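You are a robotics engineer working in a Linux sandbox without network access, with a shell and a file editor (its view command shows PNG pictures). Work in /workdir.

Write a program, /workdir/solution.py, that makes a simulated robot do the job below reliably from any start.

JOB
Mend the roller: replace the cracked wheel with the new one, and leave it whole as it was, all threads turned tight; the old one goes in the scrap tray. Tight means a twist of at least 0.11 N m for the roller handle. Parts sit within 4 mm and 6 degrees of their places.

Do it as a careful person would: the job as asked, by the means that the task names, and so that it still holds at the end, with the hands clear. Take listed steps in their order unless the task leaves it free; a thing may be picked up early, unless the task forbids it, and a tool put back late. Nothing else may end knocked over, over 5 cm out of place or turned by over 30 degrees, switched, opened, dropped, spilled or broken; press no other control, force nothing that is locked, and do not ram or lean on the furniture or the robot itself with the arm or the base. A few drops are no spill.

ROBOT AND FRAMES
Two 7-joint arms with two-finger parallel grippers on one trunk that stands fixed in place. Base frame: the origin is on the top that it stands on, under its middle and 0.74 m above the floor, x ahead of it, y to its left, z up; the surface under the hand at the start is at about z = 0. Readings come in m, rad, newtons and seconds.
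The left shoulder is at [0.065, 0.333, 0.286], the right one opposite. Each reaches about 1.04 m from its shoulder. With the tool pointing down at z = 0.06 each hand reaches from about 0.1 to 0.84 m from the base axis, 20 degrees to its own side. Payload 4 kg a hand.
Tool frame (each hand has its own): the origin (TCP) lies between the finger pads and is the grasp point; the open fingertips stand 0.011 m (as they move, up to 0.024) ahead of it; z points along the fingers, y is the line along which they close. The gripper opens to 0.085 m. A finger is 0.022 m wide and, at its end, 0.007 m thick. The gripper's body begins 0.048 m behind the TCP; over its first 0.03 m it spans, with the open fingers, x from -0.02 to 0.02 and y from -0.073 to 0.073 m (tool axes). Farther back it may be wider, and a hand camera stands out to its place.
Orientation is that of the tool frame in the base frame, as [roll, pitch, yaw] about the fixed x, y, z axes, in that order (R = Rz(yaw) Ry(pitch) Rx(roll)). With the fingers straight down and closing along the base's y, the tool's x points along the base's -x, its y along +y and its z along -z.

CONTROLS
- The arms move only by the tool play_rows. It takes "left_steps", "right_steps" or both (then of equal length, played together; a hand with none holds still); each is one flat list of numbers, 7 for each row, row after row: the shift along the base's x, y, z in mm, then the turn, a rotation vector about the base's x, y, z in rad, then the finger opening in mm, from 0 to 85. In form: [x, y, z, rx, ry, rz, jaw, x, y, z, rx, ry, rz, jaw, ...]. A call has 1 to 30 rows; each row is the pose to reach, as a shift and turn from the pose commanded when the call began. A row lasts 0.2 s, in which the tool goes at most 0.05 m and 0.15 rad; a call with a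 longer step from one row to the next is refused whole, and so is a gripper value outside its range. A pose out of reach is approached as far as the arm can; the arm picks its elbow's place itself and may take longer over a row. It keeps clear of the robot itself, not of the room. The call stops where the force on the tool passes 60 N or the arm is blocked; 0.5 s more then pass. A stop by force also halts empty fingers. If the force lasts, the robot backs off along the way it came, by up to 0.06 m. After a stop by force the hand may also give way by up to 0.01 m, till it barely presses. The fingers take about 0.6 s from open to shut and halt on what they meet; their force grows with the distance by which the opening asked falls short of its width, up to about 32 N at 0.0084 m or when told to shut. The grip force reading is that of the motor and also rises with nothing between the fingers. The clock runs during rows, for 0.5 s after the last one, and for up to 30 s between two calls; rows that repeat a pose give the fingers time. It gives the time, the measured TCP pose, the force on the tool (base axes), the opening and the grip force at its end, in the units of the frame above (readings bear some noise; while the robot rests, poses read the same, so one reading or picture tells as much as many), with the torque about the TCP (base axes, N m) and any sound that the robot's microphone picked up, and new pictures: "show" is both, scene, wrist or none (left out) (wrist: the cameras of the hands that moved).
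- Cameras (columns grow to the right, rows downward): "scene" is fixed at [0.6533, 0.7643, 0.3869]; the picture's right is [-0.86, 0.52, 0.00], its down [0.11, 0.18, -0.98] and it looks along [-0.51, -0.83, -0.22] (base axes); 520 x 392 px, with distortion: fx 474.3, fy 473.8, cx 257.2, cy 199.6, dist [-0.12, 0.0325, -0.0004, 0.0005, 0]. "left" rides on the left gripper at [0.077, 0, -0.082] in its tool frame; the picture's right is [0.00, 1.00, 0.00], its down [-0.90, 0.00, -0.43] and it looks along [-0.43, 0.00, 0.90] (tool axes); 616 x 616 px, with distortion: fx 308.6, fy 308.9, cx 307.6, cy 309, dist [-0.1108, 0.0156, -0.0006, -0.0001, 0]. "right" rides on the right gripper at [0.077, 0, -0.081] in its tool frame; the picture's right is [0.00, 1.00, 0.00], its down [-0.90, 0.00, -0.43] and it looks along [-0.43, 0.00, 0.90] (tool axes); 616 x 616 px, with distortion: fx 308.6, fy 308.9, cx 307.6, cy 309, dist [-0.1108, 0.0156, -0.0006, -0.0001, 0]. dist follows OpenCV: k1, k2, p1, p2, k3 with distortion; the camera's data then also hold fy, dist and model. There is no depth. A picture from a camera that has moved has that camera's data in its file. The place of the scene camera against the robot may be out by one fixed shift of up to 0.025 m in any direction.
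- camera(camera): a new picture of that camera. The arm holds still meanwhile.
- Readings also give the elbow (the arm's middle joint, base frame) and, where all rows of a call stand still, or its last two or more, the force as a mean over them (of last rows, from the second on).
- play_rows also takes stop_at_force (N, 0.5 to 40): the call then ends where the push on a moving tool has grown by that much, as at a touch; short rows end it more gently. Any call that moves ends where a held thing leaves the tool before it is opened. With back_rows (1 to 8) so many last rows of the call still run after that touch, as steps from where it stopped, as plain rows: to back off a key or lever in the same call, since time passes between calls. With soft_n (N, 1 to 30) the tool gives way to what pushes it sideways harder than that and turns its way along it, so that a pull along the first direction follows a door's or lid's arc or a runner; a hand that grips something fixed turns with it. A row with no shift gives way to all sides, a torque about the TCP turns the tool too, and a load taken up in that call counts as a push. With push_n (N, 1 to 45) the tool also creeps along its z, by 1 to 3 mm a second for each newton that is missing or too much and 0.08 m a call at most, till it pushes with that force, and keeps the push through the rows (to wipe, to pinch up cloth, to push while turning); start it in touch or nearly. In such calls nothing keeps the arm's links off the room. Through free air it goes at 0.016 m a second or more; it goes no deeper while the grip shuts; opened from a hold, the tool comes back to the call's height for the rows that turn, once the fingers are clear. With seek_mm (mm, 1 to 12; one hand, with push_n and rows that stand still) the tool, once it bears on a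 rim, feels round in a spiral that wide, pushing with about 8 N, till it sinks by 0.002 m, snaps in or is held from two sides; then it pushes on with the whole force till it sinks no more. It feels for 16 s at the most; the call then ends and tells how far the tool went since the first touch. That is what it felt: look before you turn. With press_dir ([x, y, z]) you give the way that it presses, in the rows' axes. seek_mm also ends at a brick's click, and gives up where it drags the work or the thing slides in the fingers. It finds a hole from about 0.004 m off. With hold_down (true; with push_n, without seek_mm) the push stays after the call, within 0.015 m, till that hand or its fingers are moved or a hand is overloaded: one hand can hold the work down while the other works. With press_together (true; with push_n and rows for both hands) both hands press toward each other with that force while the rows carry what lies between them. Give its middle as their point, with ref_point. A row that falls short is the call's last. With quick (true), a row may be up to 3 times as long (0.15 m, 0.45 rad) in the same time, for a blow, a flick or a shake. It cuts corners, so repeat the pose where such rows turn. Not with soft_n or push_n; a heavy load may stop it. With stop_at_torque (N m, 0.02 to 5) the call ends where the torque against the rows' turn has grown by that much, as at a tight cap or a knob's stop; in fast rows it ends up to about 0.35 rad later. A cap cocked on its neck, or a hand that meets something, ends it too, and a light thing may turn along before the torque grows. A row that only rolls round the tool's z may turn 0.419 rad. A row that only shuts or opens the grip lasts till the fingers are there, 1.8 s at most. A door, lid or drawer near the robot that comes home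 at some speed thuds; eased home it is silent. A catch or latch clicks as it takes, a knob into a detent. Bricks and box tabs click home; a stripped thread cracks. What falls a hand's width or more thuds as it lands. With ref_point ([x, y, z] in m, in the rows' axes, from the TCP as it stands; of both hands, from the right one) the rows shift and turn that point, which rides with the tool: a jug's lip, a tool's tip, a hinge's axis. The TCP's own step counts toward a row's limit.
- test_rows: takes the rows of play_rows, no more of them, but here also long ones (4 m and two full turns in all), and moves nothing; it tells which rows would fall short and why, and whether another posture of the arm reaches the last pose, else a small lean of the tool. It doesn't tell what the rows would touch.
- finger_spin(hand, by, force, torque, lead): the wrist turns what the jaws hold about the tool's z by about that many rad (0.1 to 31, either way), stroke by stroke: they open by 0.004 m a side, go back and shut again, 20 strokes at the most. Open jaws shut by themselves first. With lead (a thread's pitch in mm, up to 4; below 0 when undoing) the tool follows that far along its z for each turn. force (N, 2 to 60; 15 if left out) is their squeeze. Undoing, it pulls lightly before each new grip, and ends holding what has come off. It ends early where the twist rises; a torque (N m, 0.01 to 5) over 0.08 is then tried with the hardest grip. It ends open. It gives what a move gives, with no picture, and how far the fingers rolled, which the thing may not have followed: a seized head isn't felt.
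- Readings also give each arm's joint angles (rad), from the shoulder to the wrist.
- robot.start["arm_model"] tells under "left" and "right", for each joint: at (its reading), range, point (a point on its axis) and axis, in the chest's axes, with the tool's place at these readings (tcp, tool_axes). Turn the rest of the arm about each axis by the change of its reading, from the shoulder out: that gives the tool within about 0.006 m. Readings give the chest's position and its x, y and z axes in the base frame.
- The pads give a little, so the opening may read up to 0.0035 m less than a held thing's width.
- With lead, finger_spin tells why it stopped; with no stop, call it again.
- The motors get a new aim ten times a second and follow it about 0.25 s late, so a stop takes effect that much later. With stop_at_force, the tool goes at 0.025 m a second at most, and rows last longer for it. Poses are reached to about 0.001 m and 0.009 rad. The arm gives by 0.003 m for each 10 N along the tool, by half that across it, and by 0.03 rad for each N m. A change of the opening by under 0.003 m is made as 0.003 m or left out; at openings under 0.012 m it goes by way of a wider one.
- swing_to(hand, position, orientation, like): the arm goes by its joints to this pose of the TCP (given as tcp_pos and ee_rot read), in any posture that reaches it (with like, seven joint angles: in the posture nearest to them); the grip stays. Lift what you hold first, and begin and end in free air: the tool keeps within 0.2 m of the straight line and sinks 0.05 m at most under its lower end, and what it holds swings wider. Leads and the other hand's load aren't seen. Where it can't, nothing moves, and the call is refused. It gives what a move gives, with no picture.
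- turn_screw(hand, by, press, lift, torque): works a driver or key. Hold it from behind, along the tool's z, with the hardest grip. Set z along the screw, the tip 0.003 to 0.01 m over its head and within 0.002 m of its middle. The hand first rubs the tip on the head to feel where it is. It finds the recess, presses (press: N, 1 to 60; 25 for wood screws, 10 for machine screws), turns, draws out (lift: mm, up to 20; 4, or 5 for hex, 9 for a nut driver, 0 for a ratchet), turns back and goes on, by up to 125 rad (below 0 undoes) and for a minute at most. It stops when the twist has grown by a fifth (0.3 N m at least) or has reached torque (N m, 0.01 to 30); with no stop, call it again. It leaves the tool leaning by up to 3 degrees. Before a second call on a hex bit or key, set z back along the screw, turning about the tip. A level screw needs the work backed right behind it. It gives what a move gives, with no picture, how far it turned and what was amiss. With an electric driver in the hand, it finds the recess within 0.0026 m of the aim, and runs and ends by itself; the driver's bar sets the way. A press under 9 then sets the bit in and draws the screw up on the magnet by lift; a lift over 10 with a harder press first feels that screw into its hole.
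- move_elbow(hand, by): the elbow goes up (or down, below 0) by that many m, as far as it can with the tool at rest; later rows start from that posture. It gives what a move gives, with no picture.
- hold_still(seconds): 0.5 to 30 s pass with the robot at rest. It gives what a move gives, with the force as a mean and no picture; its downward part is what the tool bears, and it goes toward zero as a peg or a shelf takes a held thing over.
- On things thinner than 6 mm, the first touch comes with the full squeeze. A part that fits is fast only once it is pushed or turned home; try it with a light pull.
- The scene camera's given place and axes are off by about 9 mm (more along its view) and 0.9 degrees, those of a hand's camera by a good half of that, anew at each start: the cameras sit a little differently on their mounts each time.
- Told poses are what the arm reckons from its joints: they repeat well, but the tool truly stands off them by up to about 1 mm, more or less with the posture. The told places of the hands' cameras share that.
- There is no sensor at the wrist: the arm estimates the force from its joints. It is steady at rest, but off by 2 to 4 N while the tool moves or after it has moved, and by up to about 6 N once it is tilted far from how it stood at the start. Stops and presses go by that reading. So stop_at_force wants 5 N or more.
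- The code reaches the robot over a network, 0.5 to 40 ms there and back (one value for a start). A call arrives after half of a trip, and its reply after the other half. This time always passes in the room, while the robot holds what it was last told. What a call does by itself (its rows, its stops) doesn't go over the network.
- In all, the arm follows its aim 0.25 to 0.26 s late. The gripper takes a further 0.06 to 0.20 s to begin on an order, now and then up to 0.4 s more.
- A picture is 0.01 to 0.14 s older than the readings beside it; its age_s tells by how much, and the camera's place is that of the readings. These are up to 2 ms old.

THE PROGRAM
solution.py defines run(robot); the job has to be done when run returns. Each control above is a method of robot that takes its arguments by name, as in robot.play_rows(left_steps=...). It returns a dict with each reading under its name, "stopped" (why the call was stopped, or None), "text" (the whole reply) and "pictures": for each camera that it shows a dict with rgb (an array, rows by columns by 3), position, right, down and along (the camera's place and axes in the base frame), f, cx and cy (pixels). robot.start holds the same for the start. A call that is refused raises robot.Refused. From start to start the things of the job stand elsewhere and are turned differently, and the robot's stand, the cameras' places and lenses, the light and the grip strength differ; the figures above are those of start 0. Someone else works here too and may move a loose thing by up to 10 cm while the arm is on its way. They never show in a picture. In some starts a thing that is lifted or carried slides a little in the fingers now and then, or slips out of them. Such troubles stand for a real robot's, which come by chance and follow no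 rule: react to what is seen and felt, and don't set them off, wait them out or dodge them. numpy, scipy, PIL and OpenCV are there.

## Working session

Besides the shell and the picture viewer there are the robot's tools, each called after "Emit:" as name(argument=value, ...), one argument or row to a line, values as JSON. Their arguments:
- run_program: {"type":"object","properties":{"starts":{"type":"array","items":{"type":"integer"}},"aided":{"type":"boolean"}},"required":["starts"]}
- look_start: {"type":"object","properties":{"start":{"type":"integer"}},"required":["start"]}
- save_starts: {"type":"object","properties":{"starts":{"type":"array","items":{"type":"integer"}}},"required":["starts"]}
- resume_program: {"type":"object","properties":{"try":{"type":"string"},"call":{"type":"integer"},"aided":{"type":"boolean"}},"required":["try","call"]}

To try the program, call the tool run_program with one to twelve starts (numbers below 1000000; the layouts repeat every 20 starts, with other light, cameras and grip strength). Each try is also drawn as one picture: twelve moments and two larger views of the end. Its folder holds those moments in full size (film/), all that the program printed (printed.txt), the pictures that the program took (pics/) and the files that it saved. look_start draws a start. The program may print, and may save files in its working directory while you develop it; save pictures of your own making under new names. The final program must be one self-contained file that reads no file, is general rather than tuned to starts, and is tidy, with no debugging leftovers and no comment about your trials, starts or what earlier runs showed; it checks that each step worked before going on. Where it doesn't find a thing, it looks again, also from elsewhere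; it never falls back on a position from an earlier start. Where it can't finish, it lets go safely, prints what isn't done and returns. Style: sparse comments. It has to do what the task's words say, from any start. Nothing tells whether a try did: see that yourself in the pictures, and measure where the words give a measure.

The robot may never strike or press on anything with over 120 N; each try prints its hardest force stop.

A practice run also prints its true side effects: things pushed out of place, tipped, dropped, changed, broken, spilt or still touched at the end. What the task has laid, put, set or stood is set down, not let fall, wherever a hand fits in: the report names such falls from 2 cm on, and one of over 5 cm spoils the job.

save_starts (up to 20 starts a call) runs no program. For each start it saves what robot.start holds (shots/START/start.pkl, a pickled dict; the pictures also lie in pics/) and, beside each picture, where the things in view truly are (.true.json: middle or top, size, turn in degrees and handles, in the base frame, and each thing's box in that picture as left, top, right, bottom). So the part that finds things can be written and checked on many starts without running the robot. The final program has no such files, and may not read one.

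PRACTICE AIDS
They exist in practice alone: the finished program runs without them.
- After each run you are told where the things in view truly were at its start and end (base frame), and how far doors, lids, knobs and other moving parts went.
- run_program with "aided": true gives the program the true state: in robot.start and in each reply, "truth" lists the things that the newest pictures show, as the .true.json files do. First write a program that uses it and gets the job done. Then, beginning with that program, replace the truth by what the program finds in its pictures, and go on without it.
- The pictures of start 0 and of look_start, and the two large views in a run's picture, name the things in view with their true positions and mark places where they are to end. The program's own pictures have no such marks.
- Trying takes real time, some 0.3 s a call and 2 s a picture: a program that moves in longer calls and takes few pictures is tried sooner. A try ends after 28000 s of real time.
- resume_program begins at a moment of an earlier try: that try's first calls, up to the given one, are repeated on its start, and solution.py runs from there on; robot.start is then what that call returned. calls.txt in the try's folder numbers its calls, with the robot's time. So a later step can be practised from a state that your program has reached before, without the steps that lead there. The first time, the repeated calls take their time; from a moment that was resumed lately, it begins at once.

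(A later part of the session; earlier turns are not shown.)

```bash
cd /workdir && sed -n 1,520p dev/c_job.py
```

```text
FOUND, CLEAR = 0.4, 0.52
HANDLE_DOUBT = [0.01, 0.01, 0.0003, 0.005, 0.005, 1e-4]
WHEEL_TURNS = [about(z=a) for a in rad(np.arange(0, 36, 3))]


class Job:
    def __init__(self, robot):
        self.robot, self.room = robot, Room()
        self.room.arms = self.arms = [Arm(robot, side, self.room) for side in ('left', 'right')]
        self.main, self.lean, self.yaw = None, np.zeros(3), 0.0
        self.handle = Part('handle', HANDLE, HANDLE_SEAT)
        self.stack = [Part('spacer', SPACER, z) if k % 2 else Part('wheel', WHEEL, z) for k, z in enumerate(SEATS)]
        self.left_to_do = ['find the roller and the parts']

    def mend(self):
        self.find_roller()
        cracked = self.read_stack()
        level_of = self.stack.index(cracked)
        new = Part('new wheel', WHEEL, cracked.seat)
        above = self.stack[level_of + 1:]
        self.locate_tray(self.room.axle, 0.4)
        self.search(new, self.room.axle)
        self.room.parts.append(new)
        steps = [(f'take off the {part.name}', self.park, part) for part in [self.handle] + above[::-1]]
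        steps += [('put the cracked wheel in the tray', self.scrap, cracked)]
        steps += [(f'put on the {part.name}', self.mount, part) for part in [new] + above]
        steps += [('screw the handle on tight', self.screw_on, self.handle)]
        for k, (_, step, part) in enumerate(steps):
            self.left_to_do = [text for text, _, _ in steps[k:]]
            self.persist(step, part)
        self.left_to_do = []

    def persist(self, step, part):
        for _ in range(7):
            try:
                return step(part)
            except Astray as trouble:
                print(f'{trouble}; looking again')
                self.recover(part)
        raise Failed(f'the {part.name} went astray too often')

    # Choosing and placing the arms

    def other(self, arm):
        return self.arms[1 - self.arms.index(arm)]

    def use(self, arm, place):
        """Gets the other hand out of the way of work between the roller and the place."""
        idle = self.other(arm)
        lane = np.concatenate([np.linspace(start[:2], place[:2], 6) for start in (arm.shoulder, self.room.axle)]
                              + [np.linspace(arm.shoulder[:2], self.room.axle[:2], 6)])

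        def crowding(pose):
            return 12 * max(0, 0.36 - norm(lane - pose[:2], axis=1).min()) + 3 * max(0, 0.5 - apart(pose, self.room.axle))

        options = []
        for bearing in rad(np.arange(-90, 91, 10)):
            for radius in (0.26, 0.32, 0.42):
                for side in (-2.4, 2.4):
                    pose = np.r_[at(idle.shoulder + radius * level(bearing), 0.42), 0, 0, bearing + side]
                    options.append((crowding(pose) + 0.2 * abs(bearing), [pose]))
        best = idle.ranked(options)
        if best and (crowding(idle.pose) > crowding(best[0][1][0]) + 0.4 or idle.pose[2] < 0.3):
            idle.reach(options)
        return arm

    def viewpoints(self, arm, target, height, avoid=()):
        options = []
        outward = heading(target[:2] - arm.shoulder[:2])
        for slant, side in [(0, 0)] + [(slant, side) for slant in (0.35, 0.7) for side in circle(6)]:
            lens = at(target, height) - slant * (height - target[2]) * level(outward + side)
            ray = np.c_[np.linspace(target + 0.03 * UP, lens, 16)[1:], np.zeros(15)]
            cost = slant + 40 * max(0, 0.025 - gaps(ray, self.room.columns()).min())
            cost += 3 * any(apart(lens, place) < 0.1 for place in avoid)
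            for azimuth in circle(12):
                for tilt in rad([0, 15, 30]):
                    axes = axes_of([0, 0, 0, 0, tilt, azimuth])
                    ahead = (target - lens) @ axes
                    pitch = np.arctan2(-ahead[0], ahead[2]) - arm.LENS_PITCH
                    if -0.5 < pitch < -0.05 and abs(ahead[1] / ahead[2]) < 0.75:
                        options.append((cost + 0.5 * abs(pitch + 0.25), [np.r_[lens - axes @ arm.LENS, 0, tilt, azimuth]]))
        return options

    def view_of(self, arm, target, height=0.42, avoid=()):
        """A picture of the target from above the things on the table, or None if the hand cannot get there."""
        if arm.jaw and arm.jaw < 0.07:
            arm.set_jaw(0.085)
        if arm.reach(self.viewpoints(arm, target, height, avoid)) is None:
            return None
        return self.without_known(arm, arm.look())

    def without_known(self, arm, view):
        if arm.load:
            view.hide(arm.pose[:3] + (arm.load.offset + 1.25 * arm.load.shape.corners @ arm.load.attitude.T) @ arm.axes.T)
        return view

    def sweep(self, near, within):
        """Views of the table, spreading out from a place."""
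        targets = [at(near, 0) + (x, y, 0) for x in np.arange(-4, 5) * 0.2 for y in np.arange(-4, 5) * 0.2]
        for target in sorted(targets, key=lambda t: apart(t, near) + 0.3 * apart(t, self.main.pose)):
            close = norm(GRID - target[:2], axis=2) < 0.14
            if apart(target, near) > within or (apart(target, near) > 0.01 and not self.room.space[close].max(initial=0) > 0.02):
                continue
            for arm in (self.main, self.other(self.main)):
                best = arm.ranked(self.viewpoints(arm, target, 0.42), alone=True)
                view = self.view_of(self.use(arm, target), target) if best and best[0][0] < 3 else None
                if view:
                    self.room.learn(view)
                    yield arm, view
                    break

    # Finding things

    def find_roller(self):
        start = self.robot.start['pictures']
        self.views = [arm.view(start[arm.side]) for arm in self.arms]
        guesses = roller_sightings(self.views + [View(start['scene'], Camera(start['scene']))])
        guesses = [g for g in guesses if 0.05 < g[0] < 0.62 and abs(g[1]) < 0.45][:2]
        for guess in guesses + [(x, y) for x in (0.24, 0.48) for y in (0, 0.25, -0.25)]:
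            self.expect_roller(guess)
            for view in self.views:
                self.room.learn(view)
            view = self.view_of(self.use(self.main, self.room.axle), self.handle.centre, 0.46)
            if view is None:
                continue
            self.views.append(view)
            self.room.learn(view)
            for spot in peaks(likeness(HANDLE, view, HANDLE_SEAT - 0.02), 0.8)[:3]:
                fit = fit_with_mount(HANDLE, [view], at(spot, HANDLE_SEAT), [np.eye(3)], HANDLE_DOUBT, 0.015)
                if fit.quality >= FOUND:
                    self.expect_roller(fit.centre)
                    if self.measure_roller(view):
                        return
        raise Failed('the roller was not found')

    def expect_roller(self, place):
        self.room.axle, self.room.parts = at(place, 0), [self.handle]
        self.handle.centre, self.handle.on_axle = at(place, HANDLE_SEAT), True
        self.main = min(self.arms, key=lambda arm: abs(apart(arm.shoulder, place) - 0.45))

    def measure_roller(self, first):
        """Fits the handle from several sides, which also tells how the hand's camera truly sits."""
        arm = self.use(self.main, self.room.axle)
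        arm.straighten()
        views = [first] if first.camera is arm.camera else []
        outward, fit = heading(self.room.axle - arm.shoulder), None
        for plan in (((0.33, 30, 0), (0.305, 0, -80), (0.305, 0, 80)), ((0.27, 0, 40), (0.27, 25, -40), (0.28, 0, -130))):
            for z, tilt, side in plan:
                options = [(abs(turn) / 60 + abs(lean) / 20 + 10 * back,
                            [np.r_[at(self.room.axle - back * level(outward), z), 0, rad(tilt + lean), outward + rad(side + turn)]])
                           for turn in range(-60, 61, 15) for lean in (-15, 0, 15) for back in (0, 0.03) if z > 0.3 or not back]
                if arm.reach(options):
                    views.append(arm.look())
            fit = fit_with_mount(HANDLE, views, self.handle.centre, [np.eye(3)], HANDLE_DOUBT, 0.02) if len(views) > 1 else None
            if not fit or fit.quality < 0.6:
                return False
            self.handle.take(fit, True)
            self.room.axle = at(fit.centre, 0)
        arm.camera.mount, arm.camera.calibrated = fit.mount, True
        self.close_views = views
        for view in views:
            if view is not first:
                self.views.append(view)
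                self.room.learn(view)
        return True

    def read_stack(self):
        """Measures how the spikes are turned, and picks out the cracked wheel by its brown colour."""
        for view in self.close_views:
            view.hide(self.handle.corners(1.05))
        fit = Fit(WHEEL, self.close_views, self.axle_at(SEATS[-1]), WHEEL_TURNS, [0.001, 0.001, 0.001, 0.005, 0.005, 0.1], 0.001)
        if fit.quality < 0.35:
            raise Failed('the wheels on the roller were not made out')
        self.yaw = fit.yaw
        spikes = np.array([level(self.yaw + k * SPIKE_STEP) for k in range(10)])
        brownness = {}
        for part in self.stack:
            part.centre, part.turn, part.on_axle = self.axle_at(part.seat), about(z=self.yaw), True
            if part.shape is WHEEL:
                tones = [0.0]
                for view in self.close_views:
                    toward = (view.place - part.centre) / norm(view.place - part.centre)
                    uv = view.pixels(part.centre + 0.002 * UP + 0.023 * spikes[spikes @ toward > 0.15])
                    tones += list(map_coordinates(view.contrast(0, 2), [uv[:, 1], uv[:, 0]], order=1)[view.shows(uv)])
                brownness[part] = np.mean(tones)
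        cracked = max(brownness, key=brownness.get)
        if brownness[cracked] < np.median(list(brownness.values())) + 0.07:
            raise Failed('no cracked wheel was seen')
        cracked.name, cracked.cracked = 'cracked wheel', True
        self.room.parts += self.stack
        return cracked

    def axle_at(self, z):
        return at(self.room.axle + self.lean * (z - 0.025), z)

    def locate_tray(self, near, within):
        found = find_tray(self.views, near, within)
        views = self.sweep(near, within + 0.2)
        while found is None:
            _, view = next(views, (None, None))
            if view is None:
                raise Failed('the scrap tray was not found')
            found = find_tray([view], view.place, 0.25)
        self.room.tray = found

    def fit_resting(self, part, views, place, slack, known=False):
        """The best fit of a part at rest on the table near the place; a handle or spacer may lie on its side."""
        shape, fitted = part.shape, Fit if views[0].camera.calibrated or len(views) == 1 else fit_with_mount
        floor = TRAY_FLOOR if self.room.in_tray(place, 0.01) else 0.0
        guesses = [(shape.half, WHEEL_TURNS if shape is WHEEL else [np.eye(3)], [slack, slack, 0.0005, 0.03, 0.03, 0.1])]
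        if shape is not WHEEL:
            guesses.append((shape.radius - 0.001 * (shape is HANDLE), [about(y=np.pi / 2, z=a) for a in circle(36)],
                            [0.0005, slack, slack, 0.2, 0.04, 0.001]))
        fits = []
        for z, turns, spread in guesses:
            if not fits or not known or fits[0].quality < 0.85:
                fits.append(fitted(shape, views, at(place, floor + z), turns, spread, slack))
        fit = max(fits, key=lambda f: f.quality)
        if shape is WHEEL:
            uv = views[0].pixels(fit.centre + lathe([(13, 6)], 16) @ fit.turn.T, fit.mount)
            brown = np.median(map_coordinates(views[0].contrast(0, 2), [uv[:, 1], uv[:, 0]], order=1)) > 0.1
            fit.quality *= brown == part.cracked
        return fit

    def search(self, part, near):
        part.centre, part.on_axle = None, False
        recent = [(self.main, view) for view in self.views if view.camera is self.main.camera]
        self.views = []
        for arm, view in itertools.chain(recent, self.sweep(near, 0.75)):
            guesses = [guess for guess in peaks(likeness(part.shape, view), 1) if self.room.could_hold(guess)]
            for guess in sorted(guesses, key=lambda guess: apart(guess, near))[:8]:
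                fit = self.fit_resting(part, [view], guess, 0.02 if part.shape is HANDLE else 0.006)
                taken = any(other.shape is part.shape and other.centre is not None and not other.on_axle
                            and apart(other.centre, fit.centre) < 0.018 for other in self.room.parts)
                if fit.quality >= part.shape.likely and not taken and self.confirm(arm, part, fit, view):
                    return
        raise Failed(f'the {part.name} was not found')

    def confirm(self, arm, part, fit, view):
        """A sighting counts once a view from elsewhere finds the part at the same place, as it would not for a print."""
        slack, lenses = 0.005 if arm.camera.calibrated else 0.015, [view.place]
        for _ in range(2):
            view = self.view_of(self.use(arm, fit.centre), at(fit.centre, 0), avoid=lenses)
            if view is None:
                return False
            lenses.append(view.place)
            self.room.learn(view)
            second = self.fit_resting(part, [view], fit.centre, 1.5 * slack)
            if second.quality >= part.shape.likely and norm(second.centre - fit.centre) < slack:
                part.take(second, False)
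                return True
        return False

    def fit_on_axle(self, part, views, z):
        fit = Fit(part.shape, views, self.axle_at(z), WHEEL_TURNS if part.shape is WHEEL else [np.eye(3)],
                  [0.002, 0.002, 0.003 if part.shape is HANDLE or len(views) > 1 else 0.0003, 0.02, 0.02, 0.1], 0.003)
        fit.quality *= apart(fit.centre, self.room.axle) < 0.0035
        return fit

    def see_on_axle(self, part, view):
        fit = self.fit_on_axle(part, [view], part.centre[2] if part.shape is HANDLE or not self.seated(part) else part.seat)
        if fit.quality >= FOUND:
            part.take(fit, True)
            self.lean = at(fit.centre - self.room.axle, 0) / (fit.centre[2] - 0.025)
        return fit.quality >= FOUND

    def seated(self, part):
        return part.on_axle and abs(part.centre[2] - part.seat) < 0.0025

    def inspect_axle(self, part):
        """Looks from two sides whether the part is on the axle, and how high."""
        arm, views = self.use(self.main, self.room.axle), []
        part.centre, part.on_axle = self.axle_at(part.seat), True
        z = 0.30 if part.shape is HANDLE else 0.26
        for _ in range(2):
            options = [(2.0 * (bool(views) and abs(wrap(azimuth - arm.pose[5])) < 1.3), [np.r_[at(self.room.axle, z), 0, tilt, azimuth]])
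                       for azimuth in circle(18) for tilt in (0, 0.2)]
            if arm.reach(options):
                views.append(arm.look())
        if not views:
            raise Failed('the roller is out of reach')
        fit = self.fit_on_axle(part, views, part.seat)
        if fit.quality < FOUND:
            heights = np.arange(part.seat + 0.004, STUD_TOP + part.shape.half + 0.005, 0.004)
            fit = max([fit] + [self.fit_on_axle(part, views, z) for z in heights], key=lambda f: f.quality)
        part.on_axle = fit.quality >= FOUND and fit.centre[2] > part.seat - 0.004
        if part.on_axle:
            part.take(fit, True)
            self.lean = at(fit.centre - self.room.axle, 0) / (fit.centre[2] - 0.025)
        else:
            part.centre = None
        return part.on_axle

    def recover(self, part):
        near = self.room.axle if part.centre is None else part.centre
        part.centre = None
        for arm in self.arms:
            if arm.pose[2] < 0.3 and arm.jaw < 0.085:
                arm.set_jaw(0.085 if arm.pose[2] > 0.06 else max(arm.jaw, part.shape.jaw))
                arm.lift(0.29 if apart(arm.pose, self.room.axle) < 0.06 else 0.1)
        if apart(near, self.room.axle) > 0.06 or not self.inspect_axle(part):
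            self.search(part, near)

    # Picking up and setting down

    def grasps(self, part):
        """Options of [above, grip, lifted] poses: across two pairs of spikes for a wheel, slanted where that is needed."""
        shape, axis = part.shape, part.turn[:, 2]
        if part.lying:
            azimuths, tilts = heading(axis) + circle(2), (45, 55, 35, 12, 0, -12)
        else:
            azimuths = heading(part.turn[:, 0]) + circle(10) if shape is WHEEL else circle(20)
            deep = part.centre[2] + shape.depth < STUD_TOP - 0.045
            tilts = ((32,) if deep else (0,)) if part.on_axle else (0, 6, -6, 11, -11, 15, -15)
        floor = part.centre[2] - (0.019 if shape is WHEEL else 0.0045) if part.on_axle and shape is not HANDLE else \
            TRAY_FLOOR * self.room.in_tray(part.centre, 0.01) + 0.0008
        options = []
        for azimuth in azimuths:
            for tilt in rad(tilts):
                depth = max(0.0 if part.lying else shape.depth,
                            finger_length(shape.width) + (floor - part.centre[2] + 0.011 * abs(np.sin(tilt))) / np.cos(tilt))
                pose = np.r_[part.centre, 0, tilt, azimuth]
                pose = moved(pose, -depth * axes_of(pose)[:, 2])
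                top = max(pose[2] + 0.035, STUD_TOP + 0.04) if part.on_axle else pose[2] + 0.075
                headlong = part.lying and shape is HANDLE and azimuth == azimuths[0]
                options.append((3 * abs(tilt - rad(tilts[0])) + 3 * headlong, [raised(pose, top), pose]))
        return options

    def can_grasp(self, arm, part):
        return bool(arm.ranked(self.grasps(part), part, part.shape.jaw, alone=True))

    def approach(self, arm, part, options=None):
        """Brings the open hand down round the part, after a fresh look from just above; gives that pose, or None."""
        self.use(arm, part.centre).straighten()
        arm.jaw, way = part.shape.jaw, None
        for _ in range(4):
            chosen = arm.reach((options or self.grasps)(part), part, part.shape.jaw)
            if chosen is None:
                return None
            if way is not None and norm((chosen[1][1] - way[1])[:3]) < 0.006:
                way = chosen[1]
                break
            way = chosen[1]
            if not self.see_from_above(arm, part):
                raise Astray(f'the {part.name} is not where it was')
        arm.set_jaw(part.shape.jaw)
        arm.go(raised(way[1], way[1][2] + 0.033))
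        if not arm.feel(way[1], 0.005) and arm.pose[2] > way[1][2] + 0.003:
            raise Astray(f'the fingers met something above the {part.name}')
        return way[1]

    def look_round(self, arm):
        """Pictures from where the hand is, then from other sides, where the glare falls differently."""
        start = arm.pose
        yield arm.look()
        for side, rise in ((1.3, 0.0), (-1.3, 0.02), (0.0, 0.1)):
            if arm.reach([(abs(turn), [rolled(moved(start, rise * UP), side + turn)]) for turn in np.linspace(-0.8, 0.8, 9)]):
                yield arm.look()

    def see_from_above(self, arm, part):
        views, fits = self.look_round(arm), []
        if part.on_axle:
            return any(self.see_on_axle(part, view) for view in views)
        for group in ([view] for view in views) if arm.camera.calibrated else [list(views)]:
            fits.append(self.fit_resting(part, group, part.centre, 0.012 if arm.camera.calibrated else 0.018, not part.lying))
            if fits[-1].quality > CLEAR:
                break
        fit = max(fits, key=lambda f: f.quality)
        if fit.quality >= FOUND:
            part.take(fit, False)
            if len(group) > 1:
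                arm.camera.mount, arm.camera.calibrated = fit.mount, True
        return fit.quality >= FOUND

    def hold(self, arm, part):
        part.offset = (part.centre - arm.pose[:3]) @ arm.axes * (1, 0, 1)
        part.attitude, arm.load, arm.jaw = arm.axes.T @ part.turn, part, 0.0

    def grip(self, arm, part):
        arm.set_jaw(0.0)
        if abs(arm.opening - part.shape.width) > 0.0032:
            arm.set_jaw(part.shape.jaw)
            raise Astray(f'the {part.name} was not gripped squarely')

    def pick(self, arm, part):
        if self.approach(arm, part) is None:
            return False
        self.grip(arm, part)
        self.hold(arm, part)
        if part.on_axle:
            self.draw_off(arm, part)
        else:
            arm.lift(arm.pose[2] + 0.04)
        return True

    def draw_off(self, arm, part):
        clear = arm.pose[2] + STUD_TOP + 0.016 + part.shape.half - part.centre[2]
        if not arm.feel(raised(arm.pose, clear), 0.005, 12):
            self.let_go(arm)
            raise Astray(f'the {part.name} stuck on the axle')
        part.on_axle = False

    def let_go(self, arm):
        part, arm.load = arm.load, None
        part.centre, part.turn = arm.pose[:3] + arm.axes @ part.offset, arm.axes @ part.attitude
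        arm.set_jaw(min(0.085, part.shape.width + 0.016))

    def placings(self, arm, spots, floor, lying=False):
        """Options of [above, down] poses that bring the load, nearly upright or else on its side, down at one of the spots."""
        part, options = arm.load, []
        tip = finger_length(part.shape.width)
        points = np.r_[part.offset + part.shape.corners @ part.attitude.T, [(x, 0, tip) for x in (-0.011, 0.011)]]
        axis = part.attitude[:, 2] * (1 if part.shape is HANDLE else np.sign(part.attitude[0, 2] - part.attitude[2, 2]))
        exact = np.arctan2(axis[0], -axis[2])
        exact = wrap(exact + np.pi / 2, np.pi) if lying else exact
        most = rad(2 if part.shape is HANDLE or lying else 46)
        for tilt in np.r_[exact, rad([0, 12, -12, 24, -24, 32])]:
            for azimuth in circle(12) if abs(tilt - exact) < most and abs(tilt) < rad(60) else []:
                axes = axes_of([0, 0, 0, 0, tilt, azimuth])
                z = floor - (points @ axes.T)[:, 2].min()
                for cost, spot in spots:
                    pose = np.r_[at(at(spot, 0) - axes @ part.offset, z), 0, tilt, azimuth]
                    above = raised(pose, max(0.25, z + 0.21) if abs(tilt) < rad(36) else z + 0.1)
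                    options.append((cost + (1 if part.cracked else 4) * abs(tilt - exact), [above, pose], spot))
        return options

    def layings(self, arm, spots):
        """Options that lay the load on its side again, turned so that the main hand can take it at a slant and stand it up."""
        options = []
        for cost, way, spot in self.placings(arm, spots, 0.0, lying=True):
            regrip = np.r_[spot, 0.03, 0, rad(45), heading(-axes_of(way[1]) @ arm.load.attitude[:, 2])]
            options.append((cost, [regrip], way, spot))
        return [(cost, way, spot) for cost, _, way, spot in self.main.ranked(options, alone=True)]

    def free_spots(self, arms):
        """Bare places near the roller, well apart from everything, that all the given arms reach with ease."""
        spots = GRID[::8, ::8].reshape(-1, 2)
        spots = spots[norm(spots - self.room.axle[:2], axis=1) < 0.42]
        space = self.room.value(self.room.space, spots)
        gap = gaps(np.c_[spots, np.full(len(spots), 0.01), np.zeros(len(spots))], self.room.columns())
        cost = 4 * norm(spots - self.room.axle[:2], axis=1) + 20 * np.maximum(0.1 - space, 0) + 25 * np.maximum(0.095 - gap, 0)
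        for arm in self.arms:
            out = norm(spots - arm.shoulder[:2], axis=1)
            cost += 30 * np.maximum(abs(out - 0.48) - 0.17, 0) if arm in arms else 10 * np.maximum(0.28 - out, 0)
        cost[(space < 0.045) | (gap < 0.055) | [self.room.in_tray(spot, 0) for spot in spots]] = np.inf
        best = []
        while len(best) < 12 and np.isfinite(cost.min()):
            best.append((cost.min(), spots[cost.argmin()]))
            cost[norm(spots - best[-1][1], axis=1) < 0.04] = np.inf
        return best

    def lower(self, arm, pose, early):
        """Sets the load down by touch and lets go, unless it is stopped too early."""
        arm.go(raised(pose, pose[2] + 0.025), step=0.025)
        arm.feel(raised(pose, pose[2] - 0.0005), 0.003)
        if norm((arm.pose - pose)[:3]) > early:
            arm.lift(pose[2] + 0.1)
            return False
        part = arm.load
        self.let_go(arm)
        if not part.lying:
            part.centre[2], part.turn = part.shape.half, about(z=heading(part.turn[:, 0]))
        arm.lift(pose[2] + 0.075)
        return True

    def set_down(self, arm, *also):
        for _ in range(6):
            spots = self.free_spots([arm, *also])
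            if not spots:
                break
            self.use(arm, spots[0][1])
            chosen = arm.reach(self.placings(arm, spots, 0.0)) or (arm.load.lying and arm.reach(self.layings(arm, spots)))
            if not chosen:
                break
            _, (_, pose), spot = chosen
            view = self.without_known(arm, arm.look())
            bare, seen = view.flat(view.bare(), 0.0)
            patch = norm(GRID - spot, axis=2) < 0.042
            if (seen & patch & (bare < 0.5)).sum() < 40 and self.lower(arm, pose, 0.012):
                return
            self.room.bare[patch] = False
            self.room.space = np.minimum(self.room.space, np.maximum(norm(GRID - spot, axis=2) - 0.03, 0))
        raise Failed(f'no free place for the {arm.load.name}')

    def fetch(self, part):
        """Ends with the part upright in the main hand; the other hand brings it if it lies beyond that one's reach."""
        for _ in range(5):
            arm = next((a for a in (self.main, self.other(self.main)) if self.can_grasp(a, part) and self.pick(a, part)), None)
            if arm is None:
                break
            if arm is self.main and not part.lying:
                return
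            self.set_down(arm, self.main)
        raise Failed(f'the {part.name} is out of reach')

    # The steps of the job

    def park(self, part):
        if part.on_axle:
            if part is self.handle:
                self.unscrew()
            elif not self.pick(self.main, part):
                raise Failed(f'the {part.name} is out of reach')
            self.set_down(self.main)

    def reach_handle(self, sense):
        """Puts the open hand round the handle; gives that pose and the stroke there is room for (sense 1: undoing)."""
        def with_stroke(part):
            return [(cost, way + [rolled(way[1], sense * angle) for angle in np.linspace(0.6, stroke, 5)])
                    for cost, way in self.grasps(part)]

        for stroke in (3.1, 2.1, 1.2):
            pose = self.approach(self.main, self.handle, with_stroke)
            if pose is not None:
                return pose, stroke
        raise Failed('the handle is out of reach')

    def unscrew(self):
```

```bash
cd /workdir && sed -n 520,725p dev/c_job.py; cat dev/z_log.py; cat dev/z_stress.py
```

```text
    def unscrew(self):
        arm, handle = self.main, self.handle
        for _ in range(6):
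            pose, stroke = self.reach_handle(1)
            turns_left = max(1.0, (handle.seat + 0.006 - handle.centre[2]) / PITCH)
            for _ in range(int(np.ceil(turns_left * 2 * np.pi / stroke))):
                self.grip(arm, handle)
                pose = moved(pose, PITCH * stroke / (2 * np.pi) * UP)
                arm.go(rolled(pose, stroke), turn=0.35)
                arm.set_jaw(0.037)
                arm.go(pose, turn=0.35)
            handle.centre[2] = min(pose[2] - HANDLE.depth, handle.seat + 0.005)
            if self.comes_off(arm, handle):
                self.draw_off(arm, handle)
                return self.check_grip(arm, arm.look())
        raise Failed('the handle does not come off')

    def comes_off(self, arm, handle):
        """Lifts the handle a little; if the top wheel rises with it, the thread still holds and it is put back."""
        top, start = self.stack[-1], arm.pose
        self.grip(arm, handle)
        self.hold(arm, handle)
        self.see_on_axle(top, self.without_known(arm, arm.look()))
        arm.feel(moved(start, 0.011 * UP), 0.004, 12)
        rise, view = arm.pose[2] - start[2], self.without_known(arm, arm.look())
        stayed, rose = (best_shift(WHEEL, view, top.centre + z * UP, top.turn, 0.0015)[0] for z in (0, rise))
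        if rise > 0.008 and stayed > rose:
            return True
        arm.feel(start, 0.003, 12)
        self.let_go(arm)
        arm.lift(handle.centre[2] + 0.056)
        return False

    def spin_on(self, by):
        """Does the handle up; tells whether it was stopped by the twist."""
        arm = self.main
        self.reach_handle(-1)
        stopped = arm.read(self.robot.finger_spin(hand=arm.side, by=by, force=20, lead=1000 * PITCH, torque=0.33))
        arm.set_jaw(HANDLE.jaw)
        arm.lift(self.handle.centre[2] + 0.056)
        return 'twist' in stopped

    def check_grip(self, arm, view):
        """Measures how the load sits in the fingers; tells whether it is held well enough to be threaded."""
        part, shape = arm.load, arm.load.shape
        turn = arm.axes @ part.attitude
        off = wrap(heading(turn.T @ arm.axes[:, 0]), SPIKE_STEP if shape is WHEEL else 1e-6) - heading(turn.T @ arm.axes[:, 0])
        pitches, doubt = ([0], 0.02) if shape is SPACER else ([0, -10, 10, -20, 20], 0.1)
        turns = [turn @ about(z=-off) @ about(y=pitch) for pitch in rad(pitches)]
        fit = Fit(shape, [view], arm.pose[:3] + arm.axes @ part.offset, turns, [0.004, 0.0007, 0.004, 0.04, doubt, 0.06], 0.008)
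        if fit.quality >= 0.5:
            part.offset, part.attitude = (fit.centre - arm.pose[:3]) @ arm.axes, arm.axes.T @ fit.turn
        return fit.quality >= 0.5 and abs(part.attitude[2, 2]) > np.cos(rad(17))

    def tray_placings(self, arm):
        centre, yaw = self.room.tray
        shifts = [np.array([x, y]) for x in (0, -0.02, 0.02) for y in (0, -0.012, 0.012)]
        return self.placings(arm, [(25 * norm(s), centre + about(z=yaw)[:2, :2] @ s) for s in shifts], TRAY_FLOOR)

    def scrap(self, part):
        for _ in range(5):
            arms = sorted(self.arms, key=lambda a: abs(apart(a.shoulder, self.room.tray[0]) - 0.42) - 0.1 * (a is self.main))
            arm = next((a for a in ([self.main] if part.on_axle else arms) if self.can_grasp(a, part) and self.pick(a, part)), None)
            if arm is None:
                if self.room.in_tray(part.centre, 0.02):
                    return
                break
            if self.drop_off(arm):
                fit = self.fit_resting(part, [arm.look()], part.centre, 0.015)
                if fit.quality < FOUND or not self.room.in_tray(fit.centre, 0.022):
                    raise Astray('the cracked wheel does not lie in the tray')
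                return part.take(fit, False)
            self.set_down(arm, self.other(arm))
        raise Failed('the cracked wheel or the tray is out of reach')

    def drop_off(self, arm):
        """Lays the load in the tray, after a fresh look at where the tray stands."""
        for _ in range(3):
            if apart(arm.shoulder, self.room.tray[0]) > 0.74 and arm is self.main:
                return False
            centre = at(self.room.tray[0], 0)
            view = self.view_of(self.use(arm, centre), centre, 0.38)
            found = find_tray([view], centre, 0.14) if view else None
            if found is None:
                return False
            self.room.tray = found
            chosen = arm.reach(self.tray_placings(arm))
            if chosen is None:
                return False
            view = self.without_known(arm, arm.look())
            found = find_tray([view], centre, 0.14)
            if (found is None or apart(found[0], self.room.tray[0]) < 0.012) and self.lower(arm, chosen[1][1], 0.008):
                return True
        return False

    def threadings(self, part, nudge):
        """Options of [beside, over, entered, home] poses that hold the load upright, spikes in line, over the axle."""
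        options = []
        for angle in self.yaw + circle(10) if part.shape is WHEEL else circle(20):
            axes = about(z=angle) @ part.attitude.T

            def holding(centre):
                return pose_of(centre - axes @ part.offset, axes)

            top = self.axle_at(STUD_TOP) + nudge + part.shape.half * UP
            over, entered = holding(top + 0.005 * UP), holding(top - 0.0075 * UP)
            home = holding(at(self.room.axle, part.seat + 0.0003)) if part.shape is not HANDLE else entered
            beside = moved(over, 0.014 * UP - 0.05 * level(over[5]))
            options.append((0.0, [beside, moved(over, 0.014 * UP), over, entered, raised(home, max(home[2], STUD_TOP - 0.044))]))
        return options

    def thread(self, part):
        """Slides the held part onto the axle and lets go; tells whether it went on."""
        arm = self.use(self.main, self.room.axle)
        below = max((p for p in self.room.parts if p.on_axle), key=lambda p: p.seat)
        reach = 0.0013 if part.shape is HANDLE else 0.0022
        nudges = [np.zeros(3)] * 2 + [size * reach * level(a + size / 2) for size in (1, 2) for a in circle(6)]
        for nudge in nudges:
            part.on_axle = False
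            if arm.reach(self.threadings(part, nudge), below) is None:
                return False
            view = arm.look()
            if not self.check_grip(arm, view):
                return False
            self.see_on_axle(below, self.without_known(arm, view))
            options = self.threadings(part, nudge)
            options = [(2 * abs(wrap(way[1][5] - arm.pose[5])), way[1:]) for _, way in options]
            chosen = arm.reach(options, below)
            if chosen is None:
                return False
            above, over, entered, home = chosen[1]
            if arm.settle(over):
                arm.feel(entered, 0.002)
            if arm.pose[2] < entered[2] + 0.003:
                part.on_axle = True
                if part.shape is not HANDLE:
                    arm.feel(home, 0.004)
                self.let_go(arm)
                arm.lift(above[2] + (0.01 if part.shape is HANDLE else 0.0))
                return True
            arm.go(above, step=0.008)
        return False

    def put_on(self, part):
        for _ in range(3):
            self.fetch(part)
            if self.thread(part):
                if not self.inspect_axle(part):
                    part.centre = self.room.axle
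                    raise Astray(f'the {part.name} did not stay on the axle')
                return
            self.set_down(self.main)
        raise Failed(f'the {part.name} does not go onto the axle')

    def in_place(self, part):
        return self.seated(part) and (part.shape is not WHEEL or abs(wrap(heading(part.turn[:, 0]) - self.yaw, SPIKE_STEP)) < rad(3))

    def mount(self, part):
        for _ in range(4):
            if self.in_place(part):
                return
            if part.on_axle:
                self.park(part)
            self.put_on(part)
        raise Failed(f'the {part.name} does not sit in its place')

    def screw_on(self, handle):
        for _ in range(3):
            if not handle.on_axle:
                self.put_on(handle)
            for _ in range(6):
                if self.spin_on(12.6) and self.spin_on(2.0):
                    if not self.inspect_axle(handle):
                        raise Astray('the handle is not on the axle')
                    if handle.centre[2] < handle.seat + 0.0012:
                        return
                    break
            self.park(handle)
        raise Failed('the handle does not turn tight')

    def withdraw(self):
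        for arm in self.arms:
            try:
                if arm.load:
                    self.set_down(arm)
            except (Failed, Astray):
                pass
            if arm.load:
                arm.feel(raised(arm.pose, 0.015), 0.005)
                self.let_go(arm)
            elif arm.jaw == 0:
                arm.set_jaw(0.085)
            arm.lift(0.3)
            if self.room.axle is not None and apart(arm.pose, self.room.axle) < 0.15:
                self.use(self.other(arm), self.room.axle)


def run(robot):
    job = Job(robot)
    try:
        job.mend()
    except (Failed, Astray, robot.Refused) as trouble:
        print(f'Stopped: {trouble}. Not done: {"; ".join(job.left_to_do)}.')
    else:
        print('The roller is mended and the cracked wheel lies in the scrap tray.')
    job.withdraw()


# ---- development logging ----
import time as _time, traceback as _tb
_S = {'t': 0.0, 'n': 0, 'fits': []}
def _mm(p): return None if p is None else np.round(np.asarray(p, float)[:3] * 1000, 1).tolist()
def _ps(p): return '%s %s' % (_mm(p), np.round(np.degrees(p[3:]), 1).tolist())
_L = open('log.txt', 'w')
def _log(*a): print('%6.1f' % _S['t'], *a, file=_L, flush=True)
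def _wrap(cls, name, after=None, before=None):
    f = getattr(cls, name)
    def g(self, *a, **k):
        if before: before(self, *a, **k)
        r = f(self, *a, **k)
        if after: after(self, r, *a, **k)
        return r
    setattr(cls, name, g)
def _read(self, r, reply):
    _S['t'] = reply['time']; self._q = reply[self.side + '_joint angles']; self._f = reply[self.side + '_ft_force']
    short = [l for l in reply.get('text', '').split('\n') if 'short' in l or 'rolled' in l or 'sound' in l or 'heard' in l]
    if r or short: _log('  !', self.side[0], r, short, _ps(self.pose), 'o=%.1f' % (self.opening * 1000), 'f', self._f)
_wrap(Arm, 'read', _read)
_wrap(Arm, 'reach', lambda s, r, o, *a, **k: _log('  reach', s.side[0], len(o), 'NONE' if r is None else 'c=%.2f %s q=%s' % (r[0], _ps(s.pose), np.round(s._q, 1).tolist())))
_wrap(Arm, 'allowed', lambda s, r, w: r or _log('  not allowed', _ps(w[min(3, len(w) - 1)]), s.robot.test_rows(**s.steps(between(s.pose, w, 0.4, 0.7)))['text'][:200].replace('\n', ' ')))
_wrap(Arm, 'set_jaw', lambda s, r, o: o or _log('  grip %.1f' % (s.opening * 1000), _ps(s.pose)))
for _n in ('park', 'scrap', 'mount', 'screw_on', 'recover', 'search', 'thread', 'set_down', 'drop_off', 'measure_roller', 'withdraw'):
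    _wrap(Job, _n, before=lambda s, *a, _n=_n, **k: _log(_n.upper(), [getattr(x, 'name', None) or getattr(x, 'side', '') for x in a]))
def _save(f, views, tag):
    ims = []
    for v in views[:3]:
        pts, _ = outline(f.shape, v, f.centre, f.turn); U = v.pixels(f.centre + pts @ f.turn.T, f.mount)
        c = np.clip(v.pixels(f.centre, f.mount).astype(int) - 110, 0, 616 - 220)
        im = v.lens['rgb'].copy()[c[1]:c[1] + 220, c[0]:c[0] + 220].copy()
        for u in (U - c)[::2]: cv2.circle(im, tuple(np.round(u).astype(int).tolist()), 0, (0, 255, 0), -1)
        cv2.putText(im, '%d %s %.2f' % (_S['t'], tag, f.quality), (2, 12), 0, 0.42, (255, 255, 0), 1)
        ims.append(im)
    _S['fits'].append(ims[0])
def _fit(tag):
    def after(s, f, part, views, *a, **k):
        _log('  fit', tag, part.name, len(views), _mm(f.centre), 'yaw %.1f tilt %.1f q=%.2f' % (np.degrees(wrap(f.yaw, SPIKE_STEP)), np.degrees(f.tilt), f.quality), _true(f.centre)); _save(f, views, tag)
    return after
_wrap(Job, 'fit_resting', _fit('rest')); _wrap(Job, 'fit_on_axle', _fit('axle'))
_init = Fit.__init__
def _finit(self, shape, views, *a, **k):
    mounts = [v.camera.mount.copy() for v in views]
    _init(self, shape, views, *a, **k); _S['last'] = (self, views)
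    _S.setdefault('dump', []).append(dict(t=_S['t'], shape=[WHEEL, SPACER, HANDLE].index(shape), a=a, k=k, truth=_S.get('truth', []), centre=self.centre.copy(), q=self.quality,
        views=[(v.place, cv2.imencode('.png', v.usable)[1], m, v.camera.balance) for v, m in zip(views, mounts)]))
Fit.__init__ = _finit
def _grip(s, r, arm, view):
    f, v = _S['last']; p = arm.load
    _log('  in hand', p.name, r, _mm(p.offset), 'axis', np.round(np.degrees(p.attitude[:2, 2]), 1).tolist(), 'yaw %.1f q=%.2f' % (np.degrees(wrap(heading(p.attitude[:, 0]), SPIKE_STEP)), f.quality), _true(f.centre), _mm(f.centre)); _save(f, v, 'hand')
_wrap(Job, 'check_grip', _grip)
_wrap(Job, 'measure_roller', lambda s, r, v: _log('  roller', r, s.main.side, _mm(s.handle.centre), np.round(s.main.camera.mount * [1e3, 1e3, 1e3, 100, 100, 100], 2).tolist(), 'q=%.2f' % _S['last'][0].quality if 'last' in _S else ''))
_wrap(Job, 'read_stack', lambda s, r: _log('  stack yaw %.1f cracked %.3f q=%.2f' % (np.degrees(s.yaw), r.seat, _S['last'][0].quality)))
_wrap(Job, 'let_go', lambda s, r, arm: _log('  let go', _ps(arm.pose)))
_wrap(Arm, 'straighten', lambda s, r: s._q0 is s._q or _log('  straightened', np.round(s._q0, 1), np.round(s._q, 1), _ps(s.pose)), lambda s: setattr(s, '_q0', s._q))
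_bs = best_shift
def best_shift(*a):
    r = _bs(*a)
    if a[4] == 0.0015: _log('  shift score %.2f' % r[0], r[1], _mm(a[2]), _true(a[2]))
    return r
_ft = find_tray
def find_tray(v, n, w):
    r = _ft(v, n, w); _log('  tray', len(v), r and (_mm(r[0]), round(np.degrees(r[1])))); return r
_wrap(Room, 'learn', lambda s, r, v: _S.__setitem__('room', s))
def _true(c):
    T = [t for t in _S.get('truth', []) if 'centre' in t and 'axle' not in t['name']]
    if not T: return ''
    t = min(T, key=lambda t: norm(np.array(t['centre']) - c))
    return '| T %s %s %.0f %.0f' % (t['name'][:7], _mm(t['centre']), wrap(t['yaw'], 36), t['tilt'])
class _Robot:
    def __init__(s, r): s._r = r
    def __getattr__(s, k): return getattr(s._r, k)
    def camera(s, **k):
        r = s._r.camera(**k); _S['truth'] = r.get('truth', []); _S['n'] += 1; return r
_run = run
def run(robot):
    t = _time.process_time()
    try: _run(_Robot(robot))
    except Exception: print(_tb.format_exc())
    import pickle; pickle.dump(_S.get('dump', []), open('dump.pkl', 'wb'))
    F = _S['fits']
    while len(F) % 8: F.append(np.zeros((220, 220, 3), np.uint8))
    if F: cv2.imwrite('fits.png', np.vstack([np.hstack(F[i:i + 8]) for i in range(0, len(F), 8)])[:, :, ::-1])
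    if 'room' in _S:
        R = _S['room']; cv2.imwrite('room.png', np.uint8(np.dstack([(R.to_walls > 0) * 120, np.clip(R.space * 2000, 0, 200) + R.bare * 50, (R.to_clutter < 0) * 160]))[::-1, ::-1])
    print('END sim %.0f cpu %.0f pics %d' % (_S['t'], _time.process_time() - t, _S['n']))


# ---- practice only: lets parts fall again and again, to exercise the recovery ----
_rng = np.random.default_rng()
_armed = {'on': False}
_travel = Arm.travel
def _travel2(self, way):
    part = self.load
    if part and _armed['on']:
        _armed['on'] = False
        poses = between(self.pose, way, 0.035, 0.13)
        n = min(int(_rng.integers(0, len(poses))), 22)
        if n: self.rows(poses[:n])
        self.jaw = part.shape.width + 0.008
        self.read(self.robot.play_rows(**self.steps(poses[n:][:2]))); self.jaw = 0.0
        self.read(self.robot.play_rows(**self.steps([self.pose] * 6)))
        _log('DROPPED', part.name, _ps(self.pose))
        self.rows([self.pose])
    return _travel(self, way)
Arm.travel = _travel2
def _mend(self):
    self.find_roller(); cracked = self.read_stack(); self.locate_tray(self.room.axle, 0.4)
    new = Part('new wheel', WHEEL, cracked.seat); self.search(new, self.room.axle); self.room.parts.append(new)
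    parts = [self.handle, self.stack[-1], self.stack[-2]]
    for p in parts: self.persist(self.park, p)
    below = self.stack[-3]
    res = []
    for k in range(_N):
        if not parts: break
        part = parts[int(_rng.integers(len(parts)))] if _rng.random() > 0.15 else parts[0]
        state = {'n': 0, 'lying': False}
        def cycle(part):
            state['n'] += 1
            if state['n'] == 2: state['lying'] = part.lying
            self.fetch(part)
            _armed['on'] = state['n'] == 1
            if _rng.random() < 0.5 or state['n'] > 1:
                self.use(self.main, self.room.axle).reach(self.threadings(part, np.zeros(3)), below)
                if not self.check_grip(self.main, self.main.look()): print('bad grip', part.name, _S['t'])
            else:
                _armed['on'] = False
                self.use(self.main, self.room.axle).reach(self.threadings(part, np.zeros(3)), below)
                _armed['on'] = True
            self.set_down(self.main)
        t0 = _S['t']; _log('CYCLE', k, part.name)
        try:
            for _ in range(7):
                try:
                    cycle(part); break
                except Astray as e:
                    _log('ASTRAY', e); self.recover(part)
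            else: raise Failed('too often')
            res.append('%s%s%d/%d' % (part.name[0], 'L' * bool(state['lying']), state['n'], _S['t'] - t0))
        except Failed as e:
            print('FAIL', k, part.name, e, 'at %d..%d' % (t0, _S['t']), _mm(part.centre)); parts.remove(part); _armed['on'] = False
            if any(a.load for a in self.arms): break
    print(' '.join(res))
_N = 12
Job.mend = _mend
```

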